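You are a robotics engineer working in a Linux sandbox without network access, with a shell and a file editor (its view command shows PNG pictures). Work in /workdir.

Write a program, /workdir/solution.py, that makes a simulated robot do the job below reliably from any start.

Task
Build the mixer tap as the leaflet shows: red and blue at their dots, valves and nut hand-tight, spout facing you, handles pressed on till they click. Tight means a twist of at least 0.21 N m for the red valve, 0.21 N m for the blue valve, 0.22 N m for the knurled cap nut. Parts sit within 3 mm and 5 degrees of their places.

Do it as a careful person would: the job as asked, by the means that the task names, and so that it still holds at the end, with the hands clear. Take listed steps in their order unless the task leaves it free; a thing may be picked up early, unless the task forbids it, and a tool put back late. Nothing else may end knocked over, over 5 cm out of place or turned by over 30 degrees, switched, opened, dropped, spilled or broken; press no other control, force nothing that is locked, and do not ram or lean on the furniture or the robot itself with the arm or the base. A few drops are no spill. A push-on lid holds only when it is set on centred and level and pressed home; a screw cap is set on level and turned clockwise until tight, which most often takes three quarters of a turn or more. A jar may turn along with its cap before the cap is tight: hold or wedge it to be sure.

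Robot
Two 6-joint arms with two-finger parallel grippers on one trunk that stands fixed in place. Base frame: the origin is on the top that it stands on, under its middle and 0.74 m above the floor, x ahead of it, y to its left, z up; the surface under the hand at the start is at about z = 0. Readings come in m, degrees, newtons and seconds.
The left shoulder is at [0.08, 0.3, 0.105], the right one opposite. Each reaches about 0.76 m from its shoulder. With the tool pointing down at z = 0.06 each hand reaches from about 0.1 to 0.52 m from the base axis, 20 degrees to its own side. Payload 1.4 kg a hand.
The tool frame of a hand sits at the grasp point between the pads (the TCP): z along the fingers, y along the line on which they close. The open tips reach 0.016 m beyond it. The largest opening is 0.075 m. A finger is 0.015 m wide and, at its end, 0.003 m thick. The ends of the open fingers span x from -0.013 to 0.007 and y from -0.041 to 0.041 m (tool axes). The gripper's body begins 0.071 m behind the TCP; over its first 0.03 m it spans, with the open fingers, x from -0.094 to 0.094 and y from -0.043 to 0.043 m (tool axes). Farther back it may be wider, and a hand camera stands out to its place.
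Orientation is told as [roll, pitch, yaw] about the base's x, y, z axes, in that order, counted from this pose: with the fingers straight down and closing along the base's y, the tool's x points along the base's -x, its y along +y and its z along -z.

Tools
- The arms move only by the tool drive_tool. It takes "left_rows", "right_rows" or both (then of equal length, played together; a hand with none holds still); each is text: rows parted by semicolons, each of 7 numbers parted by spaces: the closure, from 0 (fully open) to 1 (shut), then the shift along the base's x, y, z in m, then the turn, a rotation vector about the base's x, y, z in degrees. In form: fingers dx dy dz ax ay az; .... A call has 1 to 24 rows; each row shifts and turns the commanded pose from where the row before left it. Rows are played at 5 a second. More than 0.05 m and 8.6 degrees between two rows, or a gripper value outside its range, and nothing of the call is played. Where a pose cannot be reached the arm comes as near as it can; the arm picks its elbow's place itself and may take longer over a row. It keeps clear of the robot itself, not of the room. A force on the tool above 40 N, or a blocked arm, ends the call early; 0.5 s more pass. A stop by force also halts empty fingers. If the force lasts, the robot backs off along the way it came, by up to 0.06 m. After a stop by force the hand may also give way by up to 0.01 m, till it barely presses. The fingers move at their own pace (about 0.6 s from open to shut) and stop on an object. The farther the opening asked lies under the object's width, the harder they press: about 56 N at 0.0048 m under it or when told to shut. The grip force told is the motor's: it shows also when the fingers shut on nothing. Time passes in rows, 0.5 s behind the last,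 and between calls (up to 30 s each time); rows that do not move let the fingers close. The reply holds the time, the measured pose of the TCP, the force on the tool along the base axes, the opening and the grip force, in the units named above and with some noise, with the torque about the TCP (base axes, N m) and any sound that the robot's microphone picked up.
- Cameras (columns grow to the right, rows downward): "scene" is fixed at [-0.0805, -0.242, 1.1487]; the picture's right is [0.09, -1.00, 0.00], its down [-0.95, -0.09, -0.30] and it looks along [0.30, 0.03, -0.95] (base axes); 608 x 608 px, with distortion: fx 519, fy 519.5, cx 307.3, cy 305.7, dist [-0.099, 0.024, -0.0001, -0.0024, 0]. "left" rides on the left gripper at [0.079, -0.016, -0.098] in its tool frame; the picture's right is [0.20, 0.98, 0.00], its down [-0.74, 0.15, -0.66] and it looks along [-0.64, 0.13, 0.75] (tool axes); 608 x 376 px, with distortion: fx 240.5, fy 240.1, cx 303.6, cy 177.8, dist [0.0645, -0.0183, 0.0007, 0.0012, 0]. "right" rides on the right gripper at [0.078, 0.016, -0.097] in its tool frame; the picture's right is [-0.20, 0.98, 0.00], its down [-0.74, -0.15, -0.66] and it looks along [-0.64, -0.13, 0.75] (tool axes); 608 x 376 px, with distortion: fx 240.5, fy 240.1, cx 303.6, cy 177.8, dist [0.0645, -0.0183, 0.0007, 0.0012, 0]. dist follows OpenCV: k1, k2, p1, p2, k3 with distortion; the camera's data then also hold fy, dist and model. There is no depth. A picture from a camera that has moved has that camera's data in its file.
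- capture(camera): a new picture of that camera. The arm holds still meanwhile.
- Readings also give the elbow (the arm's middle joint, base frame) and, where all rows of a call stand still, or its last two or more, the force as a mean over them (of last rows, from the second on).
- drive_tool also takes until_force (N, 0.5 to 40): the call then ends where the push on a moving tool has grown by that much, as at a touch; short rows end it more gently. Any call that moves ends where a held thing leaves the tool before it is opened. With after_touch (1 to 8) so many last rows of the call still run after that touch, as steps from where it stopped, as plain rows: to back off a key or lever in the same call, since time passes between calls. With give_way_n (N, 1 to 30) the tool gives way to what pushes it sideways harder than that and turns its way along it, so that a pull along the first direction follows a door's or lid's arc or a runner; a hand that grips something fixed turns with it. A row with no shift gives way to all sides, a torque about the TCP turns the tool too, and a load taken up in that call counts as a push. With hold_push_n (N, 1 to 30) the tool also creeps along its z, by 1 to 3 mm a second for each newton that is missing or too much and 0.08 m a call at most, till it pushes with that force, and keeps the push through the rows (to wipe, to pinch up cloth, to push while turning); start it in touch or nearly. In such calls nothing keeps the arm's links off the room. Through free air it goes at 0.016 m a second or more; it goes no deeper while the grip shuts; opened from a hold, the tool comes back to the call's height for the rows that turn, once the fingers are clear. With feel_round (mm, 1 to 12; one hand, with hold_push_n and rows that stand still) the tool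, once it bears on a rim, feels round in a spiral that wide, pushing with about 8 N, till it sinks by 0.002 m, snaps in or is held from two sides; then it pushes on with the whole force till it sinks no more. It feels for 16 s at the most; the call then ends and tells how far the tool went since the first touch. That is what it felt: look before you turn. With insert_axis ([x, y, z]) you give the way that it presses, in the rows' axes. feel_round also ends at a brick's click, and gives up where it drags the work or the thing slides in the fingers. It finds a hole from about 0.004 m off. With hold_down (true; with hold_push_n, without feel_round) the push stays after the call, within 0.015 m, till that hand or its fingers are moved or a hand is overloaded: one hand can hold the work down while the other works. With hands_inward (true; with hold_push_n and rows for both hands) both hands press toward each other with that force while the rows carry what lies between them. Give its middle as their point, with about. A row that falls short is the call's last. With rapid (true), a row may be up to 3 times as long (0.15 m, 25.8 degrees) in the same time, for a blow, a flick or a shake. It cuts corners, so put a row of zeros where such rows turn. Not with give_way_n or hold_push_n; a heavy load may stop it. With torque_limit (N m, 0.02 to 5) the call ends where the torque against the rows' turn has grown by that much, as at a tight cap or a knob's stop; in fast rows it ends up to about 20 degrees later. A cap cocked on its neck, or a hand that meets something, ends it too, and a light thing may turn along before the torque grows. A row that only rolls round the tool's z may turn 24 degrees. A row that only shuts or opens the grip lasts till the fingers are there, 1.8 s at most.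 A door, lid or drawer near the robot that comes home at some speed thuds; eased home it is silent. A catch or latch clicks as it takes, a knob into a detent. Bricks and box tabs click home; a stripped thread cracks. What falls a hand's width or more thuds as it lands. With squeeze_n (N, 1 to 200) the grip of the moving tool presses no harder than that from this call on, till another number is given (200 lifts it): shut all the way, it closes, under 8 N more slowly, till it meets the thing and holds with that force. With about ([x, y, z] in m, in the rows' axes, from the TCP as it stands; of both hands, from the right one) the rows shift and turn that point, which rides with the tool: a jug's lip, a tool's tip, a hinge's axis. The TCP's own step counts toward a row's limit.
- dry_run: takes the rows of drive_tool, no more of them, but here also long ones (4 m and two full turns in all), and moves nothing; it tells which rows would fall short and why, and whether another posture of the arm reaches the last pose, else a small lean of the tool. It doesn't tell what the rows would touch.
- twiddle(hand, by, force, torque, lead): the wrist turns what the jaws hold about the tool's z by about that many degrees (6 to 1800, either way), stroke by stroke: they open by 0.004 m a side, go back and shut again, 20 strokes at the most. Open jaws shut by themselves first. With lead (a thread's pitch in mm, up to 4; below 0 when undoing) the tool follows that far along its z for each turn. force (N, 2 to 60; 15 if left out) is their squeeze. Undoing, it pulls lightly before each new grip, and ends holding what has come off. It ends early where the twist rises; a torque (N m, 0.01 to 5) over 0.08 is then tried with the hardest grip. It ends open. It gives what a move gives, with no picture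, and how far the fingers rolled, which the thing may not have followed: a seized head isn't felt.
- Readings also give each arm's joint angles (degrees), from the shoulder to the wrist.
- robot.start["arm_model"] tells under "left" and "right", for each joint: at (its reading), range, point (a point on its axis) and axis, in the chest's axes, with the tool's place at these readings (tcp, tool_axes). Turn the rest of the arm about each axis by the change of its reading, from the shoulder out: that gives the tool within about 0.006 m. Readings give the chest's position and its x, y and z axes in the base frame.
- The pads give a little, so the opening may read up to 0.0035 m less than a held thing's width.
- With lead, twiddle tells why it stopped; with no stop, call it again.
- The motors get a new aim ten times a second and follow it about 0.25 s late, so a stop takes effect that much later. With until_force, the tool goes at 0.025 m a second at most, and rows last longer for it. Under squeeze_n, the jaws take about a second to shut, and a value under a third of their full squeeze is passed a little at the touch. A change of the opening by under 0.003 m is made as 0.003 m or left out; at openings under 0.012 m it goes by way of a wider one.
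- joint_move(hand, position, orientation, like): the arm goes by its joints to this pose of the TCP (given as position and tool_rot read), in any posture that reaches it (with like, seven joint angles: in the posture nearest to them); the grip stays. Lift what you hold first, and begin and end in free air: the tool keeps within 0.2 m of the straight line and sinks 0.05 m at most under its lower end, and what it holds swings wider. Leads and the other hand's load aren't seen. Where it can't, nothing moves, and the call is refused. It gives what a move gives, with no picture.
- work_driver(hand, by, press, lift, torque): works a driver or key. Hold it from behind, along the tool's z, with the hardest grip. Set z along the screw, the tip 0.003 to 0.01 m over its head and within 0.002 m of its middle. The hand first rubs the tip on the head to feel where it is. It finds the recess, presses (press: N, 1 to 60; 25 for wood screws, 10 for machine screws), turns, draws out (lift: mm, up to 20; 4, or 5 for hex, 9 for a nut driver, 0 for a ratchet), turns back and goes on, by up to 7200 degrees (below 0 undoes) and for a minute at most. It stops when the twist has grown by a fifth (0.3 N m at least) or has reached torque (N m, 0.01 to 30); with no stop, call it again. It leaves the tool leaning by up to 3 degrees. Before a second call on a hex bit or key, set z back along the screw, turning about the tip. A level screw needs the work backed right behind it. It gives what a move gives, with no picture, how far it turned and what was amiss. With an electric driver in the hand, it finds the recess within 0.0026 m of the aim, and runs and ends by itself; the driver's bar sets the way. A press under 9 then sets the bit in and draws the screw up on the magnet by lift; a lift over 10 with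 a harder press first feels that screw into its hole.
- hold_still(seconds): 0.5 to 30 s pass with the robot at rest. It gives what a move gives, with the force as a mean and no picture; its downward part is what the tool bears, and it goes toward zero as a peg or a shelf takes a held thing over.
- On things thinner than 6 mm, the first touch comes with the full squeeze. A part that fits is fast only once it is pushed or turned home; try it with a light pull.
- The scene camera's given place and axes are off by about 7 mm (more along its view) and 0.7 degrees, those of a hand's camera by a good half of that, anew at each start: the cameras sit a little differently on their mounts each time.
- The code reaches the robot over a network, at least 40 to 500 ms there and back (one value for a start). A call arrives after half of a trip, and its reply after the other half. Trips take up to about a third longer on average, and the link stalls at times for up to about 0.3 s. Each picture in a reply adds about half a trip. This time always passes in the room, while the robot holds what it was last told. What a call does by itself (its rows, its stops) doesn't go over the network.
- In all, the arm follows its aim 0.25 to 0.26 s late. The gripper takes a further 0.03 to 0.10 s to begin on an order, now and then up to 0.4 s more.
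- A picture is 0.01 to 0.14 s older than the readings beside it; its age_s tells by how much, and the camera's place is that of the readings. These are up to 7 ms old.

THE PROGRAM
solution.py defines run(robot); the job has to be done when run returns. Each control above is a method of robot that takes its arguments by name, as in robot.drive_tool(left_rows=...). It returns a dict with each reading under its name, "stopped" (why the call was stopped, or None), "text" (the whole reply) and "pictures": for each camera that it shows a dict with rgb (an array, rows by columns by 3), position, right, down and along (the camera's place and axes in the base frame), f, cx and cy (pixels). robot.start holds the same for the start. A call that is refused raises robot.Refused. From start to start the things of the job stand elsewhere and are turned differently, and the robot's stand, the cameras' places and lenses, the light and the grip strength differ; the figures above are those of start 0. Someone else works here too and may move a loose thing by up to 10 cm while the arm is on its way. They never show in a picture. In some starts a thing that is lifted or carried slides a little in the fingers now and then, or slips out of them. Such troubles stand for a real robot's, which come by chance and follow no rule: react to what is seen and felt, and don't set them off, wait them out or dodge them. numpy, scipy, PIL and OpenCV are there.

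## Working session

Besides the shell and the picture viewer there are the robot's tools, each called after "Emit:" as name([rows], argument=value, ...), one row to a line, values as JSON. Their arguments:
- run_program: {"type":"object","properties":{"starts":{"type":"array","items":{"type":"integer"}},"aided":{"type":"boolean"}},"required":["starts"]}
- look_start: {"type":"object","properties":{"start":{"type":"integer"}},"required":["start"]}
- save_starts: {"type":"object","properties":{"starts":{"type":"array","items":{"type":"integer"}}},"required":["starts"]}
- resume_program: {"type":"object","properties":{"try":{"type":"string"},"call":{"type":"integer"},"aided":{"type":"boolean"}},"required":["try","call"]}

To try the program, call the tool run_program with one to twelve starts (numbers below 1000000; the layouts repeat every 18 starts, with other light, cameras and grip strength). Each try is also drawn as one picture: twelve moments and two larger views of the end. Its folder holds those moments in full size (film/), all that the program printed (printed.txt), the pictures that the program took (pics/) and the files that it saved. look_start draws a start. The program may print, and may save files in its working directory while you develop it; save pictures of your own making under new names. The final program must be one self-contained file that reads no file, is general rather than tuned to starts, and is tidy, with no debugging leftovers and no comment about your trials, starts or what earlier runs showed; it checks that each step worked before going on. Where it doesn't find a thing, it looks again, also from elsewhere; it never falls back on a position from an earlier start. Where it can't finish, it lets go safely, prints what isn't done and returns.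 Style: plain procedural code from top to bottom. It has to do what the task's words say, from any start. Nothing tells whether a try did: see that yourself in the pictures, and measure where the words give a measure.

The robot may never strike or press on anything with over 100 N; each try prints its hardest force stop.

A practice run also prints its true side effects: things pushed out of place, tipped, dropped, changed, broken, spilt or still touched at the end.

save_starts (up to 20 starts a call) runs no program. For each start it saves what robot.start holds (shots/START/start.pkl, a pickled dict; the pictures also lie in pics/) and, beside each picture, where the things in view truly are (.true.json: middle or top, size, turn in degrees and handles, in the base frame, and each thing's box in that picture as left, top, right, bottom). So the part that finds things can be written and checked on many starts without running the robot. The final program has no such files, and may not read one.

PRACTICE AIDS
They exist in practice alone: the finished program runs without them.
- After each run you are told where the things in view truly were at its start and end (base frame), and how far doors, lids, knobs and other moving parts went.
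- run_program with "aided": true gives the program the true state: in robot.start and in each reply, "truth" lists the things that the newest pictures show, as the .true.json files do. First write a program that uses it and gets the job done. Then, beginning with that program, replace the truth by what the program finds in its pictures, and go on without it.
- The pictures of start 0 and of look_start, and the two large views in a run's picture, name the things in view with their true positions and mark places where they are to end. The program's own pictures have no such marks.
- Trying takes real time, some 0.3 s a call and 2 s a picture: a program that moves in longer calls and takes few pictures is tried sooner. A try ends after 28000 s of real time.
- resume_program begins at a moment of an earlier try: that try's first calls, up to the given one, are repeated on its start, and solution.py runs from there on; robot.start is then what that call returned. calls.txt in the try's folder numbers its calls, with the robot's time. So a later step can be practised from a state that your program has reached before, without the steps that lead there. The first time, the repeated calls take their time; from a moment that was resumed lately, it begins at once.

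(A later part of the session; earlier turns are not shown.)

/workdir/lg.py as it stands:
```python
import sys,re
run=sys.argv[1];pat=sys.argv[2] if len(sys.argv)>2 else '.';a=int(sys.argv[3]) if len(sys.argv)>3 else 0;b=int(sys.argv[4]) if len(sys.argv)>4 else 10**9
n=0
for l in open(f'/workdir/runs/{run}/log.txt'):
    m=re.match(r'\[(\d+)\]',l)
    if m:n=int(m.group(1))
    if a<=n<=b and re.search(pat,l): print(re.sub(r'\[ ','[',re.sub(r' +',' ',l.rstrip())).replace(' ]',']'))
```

Emit:
run_program(starts=[226,227,229,230,232,233,234,231,242,240,236,238], aided=true)

```text
start 226: the program ran to its end; ended at 1612 s after 1115 calls; force stops 0; side effects: none; picture: runs/038_start226/film.png
truly, at the start (base frame, m): black sealing washer middle [0.258, 0.122, 0.021], turned -90.0 degrees; valve shroud middle [0.338, -0.402, 0.023], turned 112.0 degrees; small white ring middle [0.393, 0.122, 0.02], turned -90.0 degrees; large white ring middle [0.458, 0.122, 0.02], turned -90.0 degrees; black sealing washer middle [0.258, 0.058, 0.021], turned -90.0 degrees; valve shroud middle [0.6, -0.45, 0.023], turned 4.0 degrees; small white ring middle [0.393, 0.058, 0.02], turned -90.0 degrees; large white ring middle [0.458, 0.058, 0.02], turned -90.0 degrees; swivel spout middle [0.451, -0.2, 0.045], turned 174.0 degrees; red valve middle [0.325, 0.122, 0.041], turned -90.0 degrees; red-capped handle middle [0.241, -0.209, 0.014], turned -99.0 degrees; blue valve middle [0.416, -0.017, 0.016], turned -116.0 degrees; blue-capped handle middle [0.436, -0.407, 0.014], turned -138.0 degrees; clear juice cup middle [0.368, 0.285, 0.026], turned -90.0 degrees; crank middle [0.478, 0.329, 0.039], turned -90.0 degrees; green pulp cup middle [0.368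, 0.198, 0.026], turned -90.0 degrees
truly, at the end (base frame, m): valve shroud middle [0.348, -0.073, 0.086], turned 173.0 degrees; small white ring middle [0.348, -0.074, 0.112], turned -90.0 degrees; large white ring middle [0.348, -0.15, 0.116], turned -113.0 degrees; valve shroud middle [0.348, -0.226, 0.086], turned 24.0 degrees; small white ring middle [0.348, -0.226, 0.112], turned -114.0 degrees; large white ring middle [0.348, -0.15, 0.065], turned -102.0 degrees; swivel spout middle [0.294, -0.15, 0.103], turned -91.0 degrees; red-capped handle middle [0.348, -0.074, 0.128], turned 180.0 degrees; blue-capped handle middle [0.348, -0.226, 0.128], turned -91.0 degrees; knurled cap nut middle [0.348, -0.15, 0.129], turned -19.0 degrees; juicer stand middle [0.348, 0.475, 0.058], turned -90.0 degrees; clear juice cup middle [0.368, 0.285, 0.026], turned -90.0 degrees; brown auger middle [0.253, 0.29, 0.048], turned -90.0 degrees; crank middle [0.478, 0.329, 0.039], turned -90.0 degrees; white thrust washer middle [0.478, 0.44, 0.02], turned -90.0 degrees; blue draining board middle [0.478, 0.4, 0.014], turned -90.0 degrees
Trouble: the blue valve is no longer where it was
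Trouble: the shroud can't be taken where it is
Trouble: the small ring sits badly in the fingers
all done
calls 1115 real 2621 cpu 161

start 227: the program ran to its end; ended at 1529 s after 1055 calls; force stops 0; side effects: none; picture: runs/038_start227/film.png
truly, at the start (base frame, m): black sealing washer middle [0.258, 0.172, 0.021], turned -90.0 degrees; valve shroud middle [0.488, -0.227, 0.023], turned 12.0 degrees; small white ring middle [0.393, 0.172, 0.02], turned -90.0 degrees; large white ring middle [0.458, 0.172, 0.02], turned -90.0 degrees; black sealing washer middle [0.258, 0.108, 0.021], turned -90.0 degrees; valve shroud middle [0.229, -0.153, 0.023], turned 99.0 degrees; small white ring middle [0.393, 0.108, 0.02], turned -90.0 degrees; large white ring middle [0.458, 0.108, 0.02], turned -90.0 degrees; swivel spout middle [0.459, -0.065, 0.045], turned -166.0 degrees; red valve middle [0.354, 0.176, 0.025], turned 46.0 degrees; red-capped handle middle [0.331, -0.324, 0.014], turned -51.0 degrees; blue valve middle [0.345, 0.058, 0.015], turned 64.0 degrees; blue-capped handle middle [0.236, -0.331, 0.014], turned 176.0 degrees; knurled cap nut middle [0.115, -0.131, 0.011], turned -57.0 degrees; clear juice cup middle [0.368, 0.335, 0.026], turned -90.0 degrees; green pulp cup middle [0.368, 0.248, 0.026], turned -90.0 degrees
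truly, at the end (base frame, m): valve shroud middle [0.348, -0.024, 0.086], turned 42.0 degrees; small white ring middle [0.348, -0.176, 0.112], turned -122.0 degrees; large white ring middle [0.348, -0.1, 0.116], turned -112.0 degrees; valve shroud middle [0.349, -0.176, 0.086], turned 77.0 degrees; small white ring middle [0.348, -0.024, 0.112], turned -101.0 degrees; large white ring middle [0.348, -0.1, 0.065], turned -111.0 degrees; swivel spout middle [0.293, -0.1, 0.103], turned -91.0 degrees; red valve middle [0.348, -0.024, 0.101], turned -152.0 degrees; red-capped handle middle [0.348, -0.024, 0.128], turned 91.0 degrees; blue-capped handle middle [0.348, -0.176, 0.128], turned -89.0 degrees; knurled cap nut middle [0.348, -0.1, 0.129], turned -97.0 degrees; clear juice cup middle [0.368, 0.335, 0.026], turned -90.0 degrees; brown auger middle [0.253, 0.34, 0.048], turned -90.0 degrees; crank middle [0.478, 0.379, 0.039], turned -90.0 degrees; green pulp cup middle [0.368, 0.248, 0.026], turned -90.0 degrees; juicer stand middle [0.348, 0.525, 0.058], turned -90.0 degrees
all done
calls 1055 real 2446 cpu 105

start 229: the program ran to its end; ended at 1401 s after 925 calls; force stops 0; side effects: none; picture: runs/038_start229/film.png
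truly, at the start (base frame, m): black sealing washer middle [0.258, 0.022, 0.021], turned -90.0 degrees; valve shroud middle [0.247, -0.206, 0.023], turned -130.0 degrees; small white ring middle [0.393, 0.022, 0.02], turned -90.0 degrees; large white ring middle [0.458, 0.022, 0.02], turned -90.0 degrees; black sealing washer middle [0.258, -0.042, 0.021], turned -90.0 degrees; valve shroud middle [0.145, -0.5, 0.023], turned -85.0 degrees; small white ring middle [0.393, -0.042, 0.02], turned -90.0 degrees; large white ring middle [0.458, -0.042, 0.02], turned -90.0 degrees; swivel spout middle [0.442, -0.255, 0.045], turned 176.0 degrees; red valve middle [0.325, 0.022, 0.041], turned -90.0 degrees; red-capped handle middle [0.478, -0.488, 0.014], turned 13.0 degrees; blue valve middle [0.354, -0.094, 0.017], turned 158.0 degrees; blue-capped handle middle [0.372, -0.535, 0.014], turned -9.0 degrees; knurled cap nut middle [0.35, -0.469, 0.011], turned -175.0 degrees; juicer stand middle [0.348, 0.375, 0.058], turned -90.0 degrees; white thrust washer middle [0.478, 0.34, 0.02], turned -90.0 degrees
truly, at the end (base frame, m): valve shroud middle [0.348, -0.325, 0.086], turned 171.0 degrees; small white ring middle [0.348, -0.326, 0.112], turned -129.0 degrees; large white ring middle [0.348, -0.251, 0.116], turned -112.0 degrees; valve shroud middle [0.348, -0.174, 0.086], turned -5.0 degrees; small white ring middle [0.348, -0.174, 0.112], turned -109.0 degrees; large white ring middle [0.348, -0.251, 0.065], turned -111.0 degrees; swivel spout middle [0.294, -0.25, 0.103], turned -90.0 degrees; red-capped handle middle [0.348, -0.174, 0.128], turned 0.0 degrees; blue-capped handle middle [0.348, -0.326, 0.128], turned 92.0 degrees; knurled cap nut middle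 [0.348, -0.25, 0.129], turned -150.0 degrees; juicer stand middle [0.348, 0.375, 0.058], turned -90.0 degrees; white thrust washer middle [0.478, 0.34, 0.02], turned -90.0 degrees; orange sealing ring middle [0.478, 0.415, 0.02], turned -90.0 degrees; blue draining board middle [0.478, 0.3, 0.014], turned -90.0 degrees; steel strainer middle [0.238, 0.535, 0.031], turned -90.0 degrees; crank middle [0.478, 0.229, 0.039], turned -90.0 degrees
all done
calls 925 real 2291 cpu 100

start 230: the program ran to its end; ended at 1317 s after 934 calls; force stops 0; side effects: none; picture: runs/038_start230/film.png
truly, at the start (base frame, m): black sealing washer middle [0.258, 0.072, 0.021], turned -90.0 degrees; valve shroud middle [0.267, -0.28, 0.023], turned -128.0 degrees; small white ring middle [0.393, 0.072, 0.02], turned -90.0 degrees; large white ring middle [0.458, 0.072, 0.02], turned -90.0 degrees; black sealing washer middle [0.258, 0.008, 0.021], turned -90.0 degrees; small white ring middle [0.393, 0.008, 0.02], turned -90.0 degrees; large white ring middle [0.458, 0.008, 0.02], turned -90.0 degrees; swivel spout middle [0.456, -0.21, 0.045], turned -160.0 degrees; red valve middle [0.288, -0.05, 0.016], turned 148.0 degrees; red-capped handle middle [0.438, -0.392, 0.014], turned 141.0 degrees; blue valve middle [0.346, -0.04, 0.015], turned 94.0 degrees; blue-capped handle middle [0.271, -0.438, 0.014], turned -2.0 degrees; knurled cap nut middle [0.307, -0.352, 0.011], turned -73.0 degrees; crank middle [0.478, 0.279, 0.039], turned -90.0 degrees; clear juice cup middle [0.368, 0.235, 0.026], turned -90.0 degrees; blue draining board middle [0.478, 0.35, 0.014], turned -90.0 degrees
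truly, at the end (base frame, m): valve shroud middle [0.348, -0.124, 0.086], turned -107.0 degrees; small white ring middle [0.348, -0.275, 0.112], turned -139.0 degrees; large white ring middle [0.348, -0.201, 0.116], turned -113.0 degrees; valve shroud middle [0.348, -0.275, 0.086], turned 168.0 degrees; small white ring middle [0.348, -0.124, 0.112], turned -99.0 degrees; large white ring middle [0.348, -0.2, 0.065], turned -111.0 degrees; swivel spout middle [0.293, -0.199, 0.103], turned -92.0 degrees; red-capped handle middle [0.348, -0.124, 0.128], turned 90.0 degrees; blue-capped handle middle [0.348, -0.276, 0.128], turned 1.0 degrees; knurled cap nut middle [0.348, -0.2, 0.129], turned -141.0 degrees; juicer stand middle [0.348, 0.425, 0.058], turned -90.0 degrees; white thrust washer middle [0.478, 0.39, 0.02], turned -90.0 degrees; clear juice cup middle [0.368, 0.235, 0.026], turned -90.0 degrees; crank middle [0.478, 0.279, 0.039], turned -90.0 degrees; brown auger middle [0.253, 0.24, 0.048], turned -90.0 degrees; blue draining board middle [0.478, 0.35, 0.014], turned -90.0 degrees
all done
calls 934 real 2232 cpu 107

start 232: the program ran to its end; ended at 1339 s after 907 calls; force stops 0; side effects: none; picture: runs/038_start232/film.png
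truly, at the start (base frame, m): black sealing washer middle [0.258, 0.172, 0.021], turned -90.0 degrees; valve shroud middle [0.416, -0.229, 0.023], turned -66.0 degrees; small white ring middle [0.393, 0.172, 0.02], turned -90.0 degrees; large white ring middle [0.458, 0.172, 0.02], turned -90.0 degrees; black sealing washer middle [0.258, 0.108, 0.021], turned -90.0 degrees; valve shroud middle [0.475, -0.39, 0.023], turned 63.0 degrees; small white ring middle [0.393, 0.108, 0.02], turned -90.0 degrees; large white ring middle [0.458, 0.108, 0.02], turned -90.0 degrees; swivel spout middle [0.48, -0.084, 0.045], turned -179.0 degrees; red valve middle [0.325, 0.172, 0.041], turned -90.0 degrees; red-capped handle middle [0.262, -0.261, 0.014], turned -113.0 degrees; blue valve middle [0.364, 0.052, 0.015], turned 44.0 degrees; blue-capped handle middle [0.355, -0.334, 0.014], turned -152.0 degrees; knurled cap nut middle [0.164, -0.288, 0.011], turned 148.0 degrees; clear juice cup middle [0.368, 0.335, 0.026], turned -90.0 degrees; green pulp cup middle [0.368, 0.248, 0.026], turned -90.0 degrees
truly, at the end (base frame, m): valve shroud middle [0.348, -0.024, 0.086], turned -30.0 degrees; small white ring middle [0.348, -0.176, 0.112], turned -113.0 degrees; large white ring middle [0.348, -0.1, 0.117], turned -109.0 degrees; valve shroud middle [0.347, -0.176, 0.086], turned 85.0 degrees; small white ring middle [0.348, -0.025, 0.112], turned -91.0 degrees; large white ring middle [0.348, -0.1, 0.065], turned -91.0 degrees; swivel spout middle [0.293, -0.099, 0.102], turned -91.0 degrees; red valve middle [0.348, -0.024, 0.101], turned -127.0 degrees; red-capped handle middle [0.195, -0.218, 0.014], turned -102.0 degrees; blue valve middle [0.348, -0.176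, 0.101], turned -93.0 degrees; blue-capped handle middle [0.355, -0.334, 0.014], turned -152.0 degrees; knurled cap nut middle [0.399, -0.116, 0.011], turned 78.0 degrees; grey spout rest middle [0.48, -0.075, 0.023], turned -89.0 degrees; clear juice cup middle [0.368, 0.335, 0.026], turned -90.0 degrees; brown auger middle [0.253, 0.34, 0.048], turned -90.0 degrees; crank middle [0.478, 0.379, 0.039], turned -90.0 degrees
Trouble: the small ring sits badly in the fingers
Trouble: the nut was not gripped
Trouble: the nut was not gripped
Trouble: the nut was not gripped
Trouble: the nut was not gripped
Trouble: the nut was not gripped
Trouble: the nut was not gripped
Trouble: the nut was not gripped
Trouble: the nut was not gripped
Trouble: the nut was not gripped
Trouble: the nut was not gripped
Traceback (most recent call last):
  File "solution.py", line 2336, in dev_run
    try: body(spy)
         ~~~~^^^^^
  File "solution.py", line 2367, in body
    persist(fit_part,job);S.done+=1;checkpoint('s%d'%S.done)
    ~~~~~~~^^^^^^^^^^^^^^
  File "solution.py", line 2255, in persist
    raise Failed("it went wrong too often")
<run_path>.Failed: it went wrong too often

calls 907 real 2101 cpu 98

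start 233: the program ran to its end; ended at 1369 s after 933 calls; force stops 0; side effects: none; picture: runs/038_start233/film.png
truly, at the start (base frame, m): black sealing washer middle [0.205, 0.0, 0.021], turned -87.0 degrees; valve shroud middle [0.532, -0.514, 0.023], turned 10.0 degrees; small white ring middle [0.34, 0.007, 0.02], turned -87.0 degrees; large white ring middle [0.405, 0.011, 0.02], turned -87.0 degrees; black sealing washer middle [0.208, -0.064, 0.021], turned -87.0 degrees; valve shroud middle [0.336, -0.477, 0.023], turned -78.0 degrees; small white ring middle [0.343, -0.057, 0.02], turned -87.0 degrees; large white ring middle [0.408, -0.053, 0.02], turned -87.0 degrees; swivel spout middle [0.462, -0.347, 0.045], turned -178.0 degrees; red valve middle [0.272, 0.003, 0.041], turned -87.0 degrees; red-capped handle middle [0.234, -0.413, 0.014], turned -39.0 degrees; blue valve middle [0.353, -0.104, 0.017], turned 144.0 degrees; blue-capped handle middle [0.196, -0.557, 0.014], turned -44.0 degrees; juicer stand middle [0.348, 0.375, 0.058], turned -90.0 degrees; white thrust washer middle [0.478, 0.34, 0.02], turned -90.0 degrees; crank middle [0.478, 0.229, 0.039], turned -90.0 degrees
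truly, at the end (base frame, m): valve shroud middle [0.348, -0.327, 0.086], turned 20.0 degrees; small white ring middle [0.348, -0.326, 0.112], turned -135.0 degrees; valve shroud middle [0.349, -0.174, 0.086], turned -31.0 degrees; large white ring middle [0.348, -0.251, 0.116], turned -111.0 degrees; swivel spout middle [0.294, -0.248, 0.103], turned -92.0 degrees; red-capped handle middle [0.348, -0.174, 0.128], turned 4.0 degrees; blue-capped handle middle [0.348, -0.326, 0.128], turned -1.0 degrees; knurled cap nut middle [0.348, -0.25, 0.129], turned -58.0 degrees; juicer stand middle [0.348, 0.375, 0.058], turned -90.0 degrees; white thrust washer middle [0.478, 0.34, 0.02], turned -90.0 degrees; orange sealing ring middle [0.478, 0.415, 0.02], turned -90.0 degrees; blue draining board middle [0.478, 0.3, 0.014], turned -90.0 degrees; steel strainer middle [0.238, 0.535, 0.031], turned -90.0 degrees; crank middle [0.478, 0.229, 0.039], turned -90.0 degrees; clear juice cup middle [0.368, 0.185, 0.026], turned -90.0 degrees; brown auger middle [0.253, 0.19, 0.048], turned -90.0 degrees
all done
calls 933 real 2245 cpu 105

start 234: the program ran to its end; ended at 1556 s after 1037 calls; force stops 0; side effects: none; picture: runs/038_start234/film.png
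truly, at the start (base frame, m): black sealing washer middle [0.177, -0.08, 0.021], turned -90.0 degrees; valve shroud middle [0.466, -0.595, 0.023], turned -164.0 degrees; small white ring middle [0.312, -0.079, 0.02], turned -90.0 degrees; large white ring middle [0.377, -0.079, 0.02], turned -90.0 degrees; black sealing washer middle [0.177, -0.144, 0.021], turned -90.0 degrees; valve shroud middle [0.074, -0.463, 0.023], turned -50.0 degrees; small white ring middle [0.312, -0.143, 0.02], turned -90.0 degrees; large white ring middle [0.377, -0.143, 0.02], turned -90.0 degrees; swivel spout middle [0.473, -0.322, 0.045], turned -170.0 degrees; red valve middle [0.323, -0.198, 0.016], turned 157.0 degrees; red-capped handle middle [0.351, -0.595, 0.014], turned -111.0 degrees; blue valve middle [0.256, -0.206, 0.016], turned -8.0 degrees; blue-capped handle middle [0.215, -0.669, 0.014], turned 140.0 degrees; knurled cap nut middle [0.258, -0.518, 0.011], turned 77.0 degrees; juicer stand middle [0.348, 0.275, 0.058], turned -90.0 degrees; orange sealing ring middle [0.478, 0.315, 0.02], turned -90.0 degrees
truly, at the end (base frame, m): valve shroud middle [0.347, -0.274, 0.086], turned -124.0 degrees; small white ring middle [0.348, -0.274, 0.112], turned -140.0 degrees; large white ring middle [0.348, -0.35, 0.116], turned -142.0 degrees; valve shroud middle [0.348, -0.426, 0.086], turned 80.0 degrees; small white ring middle [0.347, -0.426, 0.112], turned -148.0 degrees; large white ring middle [0.348, -0.35, 0.065], turned -121.0 degrees; swivel spout middle [0.293, -0.35, 0.103], turned -91.0 degrees; red-capped handle middle [0.348, -0.274, 0.128], turned -91.0 degrees; blue-capped handle middle [0.348, -0.426, 0.128], turned -178.0 degrees; knurled cap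 nut middle [0.348, -0.35, 0.129], turned 99.0 degrees; juicer stand middle [0.348, 0.275, 0.058], turned -90.0 degrees; steel strainer middle [0.238, 0.435, 0.031], turned -90.0 degrees; orange sealing ring middle [0.478, 0.315, 0.02], turned -90.0 degrees; green wiper cage middle [0.248, 0.54, 0.026], turned -90.0 degrees; white thrust washer middle [0.478, 0.24, 0.02], turned -90.0 degrees; blue draining board middle [0.478, 0.2, 0.014], turned -90.0 degrees
Trouble: the red valve is no longer where it was
all done
calls 1037 real 2536 cpu 119

start 231: the program ran to its end; ended at 1553 s after 1133 calls; force stops 0; side effects: none; picture: runs/038_start231/film.png
truly, at the start (base frame, m): black sealing washer middle [0.185, -0.154, 0.021], turned -73.0 degrees; valve shroud middle [0.403, -0.561, 0.023], turned 138.0 degrees; small white ring middle [0.315, -0.113, 0.02], turned -71.0 degrees; large white ring middle [0.376, -0.094, 0.02], turned -73.0 degrees; black sealing washer middle [0.205, -0.215, 0.021], turned -73.0 degrees; valve shroud middle [0.229, -0.625, 0.023], turned 164.0 degrees; small white ring middle [0.333, -0.175, 0.02], turned -73.0 degrees; large white ring middle [0.395, -0.155, 0.02], turned -73.0 degrees; swivel spout middle [0.43, -0.386, 0.045], turned -170.0 degrees; red valve middle [0.296, -0.139, 0.025], turned 14.0 degrees; red-capped handle middle [0.26, -0.456, 0.014], turned 12.0 degrees; blue valve middle [0.255, -0.259, 0.016], turned 47.0 degrees; blue-capped handle middle [0.152, -0.451, 0.014], turned -118.0 degrees; knurled cap nut middle [0.123, -0.546, 0.011], turned 106.0 degrees; juicer stand middle [0.348, 0.275, 0.058], turned -90.0 degrees; orange sealing ring middle [0.478, 0.315, 0.02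], turned -90.0 degrees
truly, at the end (base frame, m): valve shroud middle [0.348, -0.274, 0.086], turned 179.0 degrees; small white ring middle [0.348, -0.426, 0.112], turned -125.0 degrees; large white ring middle [0.349, -0.35, 0.116], turned -126.0 degrees; valve shroud middle [0.348, -0.426, 0.086], turned -157.0 degrees; small white ring middle [0.348, -0.273, 0.112], turned -83.0 degrees; large white ring middle [0.348, -0.35, 0.065], turned -119.0 degrees; swivel spout middle [0.293, -0.35, 0.103], turned -91.0 degrees; red-capped handle middle [0.348, -0.274, 0.128], turned 3.0 degrees; blue-capped handle middle [0.348, -0.426, 0.128], turned -86.0 degrees; knurled cap nut middle [0.348, -0.35, 0.129], turned 159.0 degrees; juicer stand middle [0.348, 0.275, 0.058], turned -90.0 degrees; steel strainer middle [0.238, 0.435, 0.031], turned -90.0 degrees; orange sealing ring middle [0.478, 0.315, 0.02], turned -90.0 degrees; green wiper cage middle [0.248, 0.54, 0.026], turned -90.0 degrees; white thrust washer middle [0.478, 0.24, 0.02], turned -90.0 degrees; blue draining board middle [0.478, 0.2, 0.014], turned -90.0 degrees
Trouble: the spout slid in the fingers
Trouble: the hand met something
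Trouble: the hand met something
all done
calls 1133 real 2549 cpu 231

start 242: the program ran to its end; ended at 1529 s after 920 calls; force stops 0; side effects: none; picture: runs/038_start242/film.png
truly, at the start (base frame, m): black sealing washer middle [0.258, 0.122, 0.021], turned -90.0 degrees; valve shroud middle [0.187, -0.341, 0.023], turned -73.0 degrees; small white ring middle [0.393, 0.122, 0.02], turned -90.0 degrees; large white ring middle [0.458, 0.122, 0.02], turned -90.0 degrees; black sealing washer middle [0.258, 0.058, 0.021], turned -90.0 degrees; valve shroud middle [0.441, -0.382, 0.023], turned 28.0 degrees; small white ring middle [0.393, 0.058, 0.02], turned -90.0 degrees; large white ring middle [0.458, 0.058, 0.02], turned -90.0 degrees; swivel spout middle [0.448, -0.215, 0.045], turned 174.0 degrees; red valve middle [0.325, 0.122, 0.041], turned -90.0 degrees; red-capped handle middle [0.289, -0.343, 0.014], turned 24.0 degrees; blue valve middle [0.365, -0.004, 0.016], turned 2.0 degrees; blue-capped handle middle [0.288, -0.448, 0.014], turned 27.0 degrees; knurled cap nut middle [0.237, -0.259, 0.011], turned -135.0 degrees; clear juice cup middle [0.368, 0.285, 0.026], turned -90.0 degrees; crank middle [0.478, 0.329, 0.039], turned -90.0 degrees
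truly, at the end (base frame, m): valve shroud middle [0.348, -0.226, 0.086], turned -94.0 degrees; small white ring middle [0.348, -0.226, 0.112], turned -130.0 degrees; large white ring middle [0.349, -0.15, 0.116], turned -117.0 degrees; valve shroud middle [0.348, -0.074, 0.086], turned 80.0 degrees; small white ring middle [0.348, -0.075, 0.112], turned -112.0 degrees; large white ring middle [0.348, -0.15, 0.065], turned -101.0 degrees; swivel spout middle [0.293, -0.148, 0.103], turned -93.0 degrees; red-capped handle middle [0.348, -0.074, 0.128], turned 0.0 degrees; blue-capped handle middle [0.348, -0.226, 0.128], turned 93.0 degrees; knurled cap nut middle [0.348, -0.15, 0.129], turned -138.0 degrees; juicer stand middle [0.348, 0.475, 0.058], turned -90.0 degrees; clear juice cup middle [0.368, 0.285, 0.026], turned -90.0 degrees; crank middle [0.478, 0.329, 0.039], turned -90.0 degrees; brown auger middle [0.253, 0.29, 0.048], turned -90.0 degrees; white thrust washer middle [0.478, 0.44, 0.02], turned -90.0 degrees; blue draining board middle [0.478, 0.4, 0.014], turned -90.0 degrees
all done
calls 920 real 2393 cpu 94

start 240: the program ran to its end; ended at 1557 s after 1011 calls; force stops 0; side effects: none; picture: runs/038_start240/film.png
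truly, at the start (base frame, m): black sealing washer middle [0.258, 0.022, 0.021], turned -90.0 degrees; valve shroud middle [0.222, -0.406, 0.023], turned -24.0 degrees; small white ring middle [0.393, 0.022, 0.02], turned -90.0 degrees; large white ring middle [0.458, 0.022, 0.02], turned -90.0 degrees; black sealing washer middle [0.258, -0.042, 0.021], turned -90.0 degrees; valve shroud middle [0.237, -0.184, 0.023], turned 123.0 degrees; small white ring middle [0.393, -0.042, 0.02], turned -90.0 degrees; large white ring middle [0.458, -0.042, 0.02], turned -90.0 degrees; swivel spout middle [0.48, -0.305, 0.045], turned -177.0 degrees; red valve middle [0.322, -0.099, 0.016], turned -34.0 degrees; red-capped handle middle [0.34, -0.445, 0.014], turned -132.0 degrees; blue valve middle [0.429, -0.119, 0.016], turned 150.0 degrees; blue-capped handle middle [0.152, -0.514, 0.014], turned -52.0 degrees; knurled cap nut middle [0.151, -0.365, 0.011], turned -101.0 degrees; juicer stand middle [0.348, 0.375, 0.058], turned -90.0 degrees; white thrust washer middle [0.478, 0.34, 0.02], turned -90.0 degrees
truly, at the end (base frame, m): valve shroud middle [0.348, -0.326, 0.086], turned -45.0 degrees; small white ring middle [0.348, -0.326, 0.112], turned -130.0 degrees; large white ring middle [0.349, -0.25, 0.116], turned -124.0 degrees; valve shroud middle [0.349, -0.174, 0.086], turned 143.0 degrees; large white ring middle [0.348, -0.25, 0.065], turned -121.0 degrees; swivel spout middle [0.294, -0.249, 0.103], turned -92.0 degrees; red-capped handle middle [0.348, -0.174, 0.128], turned -89.0 degrees; blue-capped handle middle [0.348, -0.326, 0.128], turned 0.0 degrees; knurled cap nut middle [0.348, -0.25, 0.129], turned -30.0 degrees; juicer stand middle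 [0.348, 0.375, 0.058], turned -90.0 degrees; white thrust washer middle [0.478, 0.34, 0.02], turned -90.0 degrees; orange sealing ring middle [0.478, 0.415, 0.02], turned -90.0 degrees; blue draining board middle [0.478, 0.3, 0.014], turned -90.0 degrees; crank middle [0.478, 0.229, 0.039], turned -90.0 degrees; steel strainer middle [0.238, 0.535, 0.031], turned -90.0 degrees; clear juice cup middle [0.368, 0.185, 0.026], turned -90.0 degrees
Trouble: the blue handle is no longer where it was
all done
calls 1011 real 2517 cpu 128

start 236: the program ran to its end; ended at 1264 s after 963 calls; force stops 0; side effects: none; picture: runs/038_start236/film.png
truly, at the start (base frame, m): black sealing washer middle [0.264, 0.015, 0.021], turned -90.0 degrees; valve shroud middle [0.27, -0.444, 0.023], turned 35.0 degrees; small white ring middle [0.399, 0.015, 0.02], turned -90.0 degrees; large white ring middle [0.464, 0.015, 0.02], turned -90.0 degrees; black sealing washer middle [0.264, -0.049, 0.021], turned -90.0 degrees; valve shroud middle [0.427, -0.479, 0.023], turned 150.0 degrees; small white ring middle [0.399, -0.049, 0.02], turned -90.0 degrees; large white ring middle [0.464, -0.049, 0.02], turned -90.0 degrees; swivel spout middle [0.459, -0.318, 0.045], turned 167.0 degrees; red valve middle [0.345, -0.021, 0.026], turned 138.0 degrees; red-capped handle middle [0.182, -0.413, 0.014], turned 89.0 degrees; blue valve middle [0.274, -0.098, 0.016], turned -76.0 degrees; blue-capped handle middle [0.347, -0.552, 0.014], turned 76.0 degrees; knurled cap nut middle [0.087, -0.434, 0.011], turned 7.0 degrees; juicer stand middle [0.348, 0.375, 0.058], turned -90.0 degrees; white thrust washer middle [0.478, 0.34, 0.02], turned -90.0 degrees
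truly, at the end (base frame, m): valve shroud middle [0.347, -0.326, 0.086], turned 56.0 degrees; large white ring middle [0.348, -0.25, 0.116], turned -115.0 degrees; valve shroud middle [0.347, -0.174, 0.086], turned -160.0 degrees; small white ring middle [0.348, -0.326, 0.112], turned -126.0 degrees; swivel spout middle [0.293, -0.25, 0.103], turned -91.0 degrees; red-capped handle middle [0.348, -0.174, 0.128], turned -177.0 degrees; blue-capped handle middle [0.348, -0.326, 0.128], turned -178.0 degrees; knurled cap nut middle [0.348, -0.25, 0.129], turned 139.0 degrees; juicer stand middle [0.348, 0.375, 0.058], turned -90.0 degrees; white thrust washer middle [0.478, 0.34, 0.02], turned -90.0 degrees; orange sealing ring middle [0.478, 0.415, 0.02], turned -90.0 degrees; blue draining board middle [0.478, 0.3, 0.014], turned -90.0 degrees; crank middle [0.478, 0.229, 0.039], turned -90.0 degrees; clear juice cup middle [0.368, 0.185, 0.026], turned -90.0 degrees; brown auger middle [0.253, 0.19, 0.048], turned -90.0 degrees; leaflet middle [0.642, 0.375, 0.133], turned -90.0 degrees
Trouble: the arm was stopped on its way
all done
calls 963 real 2208 cpu 113

start 238: the program ran to its end; ended at 1274 s after 958 calls; force stops 0; side effects: none; picture: runs/038_start238/film.png
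truly, at the start (base frame, m): black sealing washer middle [0.26, 0.122, 0.021], turned -91.0 degrees; valve shroud middle [0.176, -0.354, 0.023], turned 92.0 degrees; small white ring middle [0.395, 0.119, 0.02], turned -91.0 degrees; large white ring middle [0.46, 0.117, 0.02], turned -91.0 degrees; black sealing washer middle [0.259, 0.058, 0.021], turned -91.0 degrees; valve shroud middle [0.258, -0.364, 0.023], turned -134.0 degrees; small white ring middle [0.394, 0.055, 0.02], turned -91.0 degrees; large white ring middle [0.459, 0.053, 0.02], turned -91.0 degrees; swivel spout middle [0.458, -0.244, 0.045], turned -178.0 degrees; red valve middle [0.327, 0.12, 0.041], turned -91.0 degrees; red-capped handle middle [0.273, -0.222, 0.014], turned 36.0 degrees; blue valve middle [0.431, -0.025, 0.016], turned -160.0 degrees; blue-capped handle middle [0.348, -0.344, 0.014], turned 144.0 degrees; knurled cap nut middle [0.255, -0.135, 0.011], turned 129.0 degrees; clear juice cup middle [0.368, 0.285, 0.026], turned -90.0 degrees; crank middle [0.478, 0.329, 0.039], turned -90.0 degrees
truly, at the end (base frame, m): valve shroud middle [0.348, -0.226, 0.086], turned 170.0 degrees; small white ring middle [0.347, -0.226, 0.112], turned -132.0 degrees; large white ring middle [0.349, -0.15, 0.116], turned -127.0 degrees; valve shroud middle [0.348, -0.075, 0.086], turned -104.0 degrees; small white ring middle [0.348, -0.074, 0.112], turned -103.0 degrees; large white ring middle [0.348, -0.15, 0.065], turned -123.0 degrees; swivel spout middle [0.293, -0.149, 0.103], turned -92.0 degrees; red-capped handle middle [0.348, -0.074, 0.128], turned 1.0 degrees; blue-capped handle middle [0.348, -0.226, 0.128], turned -178.0 degrees; knurled cap nut middle [0.348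, -0.15, 0.129], turned 65.0 degrees; clear juice cup middle [0.368, 0.285, 0.026], turned -90.0 degrees; juicer stand middle [0.348, 0.475, 0.058], turned -90.0 degrees; brown auger middle [0.253, 0.29, 0.048], turned -90.0 degrees; crank middle [0.478, 0.329, 0.039], turned -90.0 degrees; white thrust washer middle [0.478, 0.44, 0.02], turned -90.0 degrees; blue draining board middle [0.478, 0.4, 0.014], turned -90.0 degrees
all done
calls 958 real 2181 cpu 107
```

```bash
cd /workdir; ls runs | tail -20; python lg.py 038_start232 'nut|large ring|checkpoint' | cut -c1-220 | tail -80
```

```text
036_start206
036_start207
036_start210
036_start213
036_start216
036_start217
037_start206
038_start226
038_start227
038_start229
038_start230
038_start231
038_start232
038_start233
038_start234
038_start236
038_start238
038_start240
038_start242
LAY
[53] checkpoint cal
[53] found large ring 0.84 0.84 [-0.5 0.29 -0.04 110.22 209.36 17.42]
[53] found large ring 0.79 0.79 [-0.89 0.8 0.07 110.77 273.38 17.08]
[53] found nut 0.56 0.56 [0.05 -0. 0.03 -183.46 -187.84 -0.04]
[53] checkpoint det
[85] prepare large ring 6.04
[86] prepare large ring 9.64
[96] prepare nut 4.52
[96] checkpoint prep
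[136] checkpoint s1
[167] checkpoint s2
[269] checkpoint s3
[385] checkpoint s4
[447] checkpoint s5
[493] checkpoint s6
[529] checkpoint s7
[639] checkpoint s8
[639] === STEP 8 large ring
[641] take large ring lean 30 cost 5.77 [0. 0. 2.] 37.5 4 5.5 slack 0 [46.18 53.44 49.8 46.64 92.82 5.49]
[644] inspect large ring 0.92 0.92 0.99 0.55 [-0. 0.01 0.01 1.61 0.04 -0.77]
[646] inspect large ring 0.56 0.84 0.94 0.86 [0. 0.05 0. -0.37 0.66 0.61]
[652] hold large ring 0.66 0.88 0.0 [-1.69 -0.04 3.88 -3. -0.19 -0.01] 37.1 bank -4.24
[654] hold large ring 0.67 0.93 0.0 [-0.11 0.28 0.24 0.04 -0.13 -0.17] 37.1 bank -4.5
[657] hold large ring 0.67 0.89 0 [-0.17 -0.37 0.45 -0.02 -0.09 0.42] 37.1 bank -4.98
[665] hold large ring 0.63 0.9 0 [0.07 -0.02 -0.17 0.01 0.03 0.54] 37.1 bank -4.79
[681] hold large ring 0.69 0.9 0 [-0.02 0.09 0.03 0. 0.06 0.21] 37.1 bank -4.83
[684] fitted large ring 0.47 0.73 0.65 [-0.06 -0.77 1.04] tilt 1.11 yaw 0.16
[684] checkpoint s9
[736] checkpoint s10
[736] === STEP 10 large ring
[737] take large ring lean 40 cost 9.64 [0. 0. 2.] 37.5 4 5.5 slack 0 [49.8 55.87 49.37 34.35 89.62 0.09]
[740] inspect large ring 0.73 0.76 0.9 0.55 [0.01 0.03 0.01 0.24 0.43 -1.06]
[742] inspect large ring 0.16 0.63 0.86 0.56 [0.16 0.11 -0.07 0.11 0.03 0.35]
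[748] hold large ring 0.72 0.94 0.0 [-0.01 1.07 0.07 -1.27 0.16 0.32] 35.8 bank -0.18
[750] hold large ring 0.74 0.79 0 [-0.06 0.27 0.31 0.16 0.03 0.62] 35.8 bank -0.49
[752] hold large ring 0.73 0.81 0 [-0.03 -0.02 0.17 0.03 0.06 0.39] 35.8 bank -0.66
[762] hold large ring 0.71 0.84 0 [-0.09 1.77 0.44 -0.16 -0.03 0.41] 35.8 bank -1.11
[775] fitted large ring 0.95 1.0 1.0 [0.02 0.45 -0.06] tilt 1.67 yaw -19.74
[775] checkpoint s11
[775] === STEP 11 nut
[781] take nut lean -25 cost 7.52 [0. 0. 10.] 35 5.5 5.5 slack 0 [-22.85 0.72 139.97 62.95 79.15 24.78]
[784] inspect nut 0.63 0.63 0.85 1.0 [0.01 -0.05 0.02 -1.57 -0.01 -1.4]
[786] inspect nut 0.64 0.64 0.86 1.0 [-0. -0. 0.01 0.43 0.1 -0.9]
[797] hold nut 0.6 0.66 0.0 [-0.47 0.51 0.11 -0.61 -0.32 -0.67] 33.5 bank -0.48
[800] hold nut 0.62 0.83 0.0 [-0.03 -0.79 0.01 -0.28 0.11 0.67] 33.5 bank -0.51
[802] hold nut 0.63 0.79 0 [1.66 -1.23 -0.37 -0.16 -0.45 0.34] 33.5 bank 1.18
[815] hold nut 0.66 0.85 0 [1.21 0.02 -0.25 0.01 -0.25 0.51] 33.3 bank 2.42
[819] fitted nut 0.37 0.67 0.99 [0.77 -1.67 0.37] tilt 1.86 yaw -160.37
[826] TROUBLE the nut was not gripped
[834] TROUBLE the nut was not gripped
[843] TROUBLE the nut was not gripped
[852] TROUBLE the nut was not gripped
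[862] TROUBLE the nut was not gripped
[872] TROUBLE the nut was not gripped
[881] TROUBLE the nut was not gripped
[890] TROUBLE the nut was not gripped
[899] TROUBLE the nut was not gripped
[907] TROUBLE the nut was not gripped
 persist(fit_part,job);S.done+=1;checkpoint('s%d'%S.done)
```

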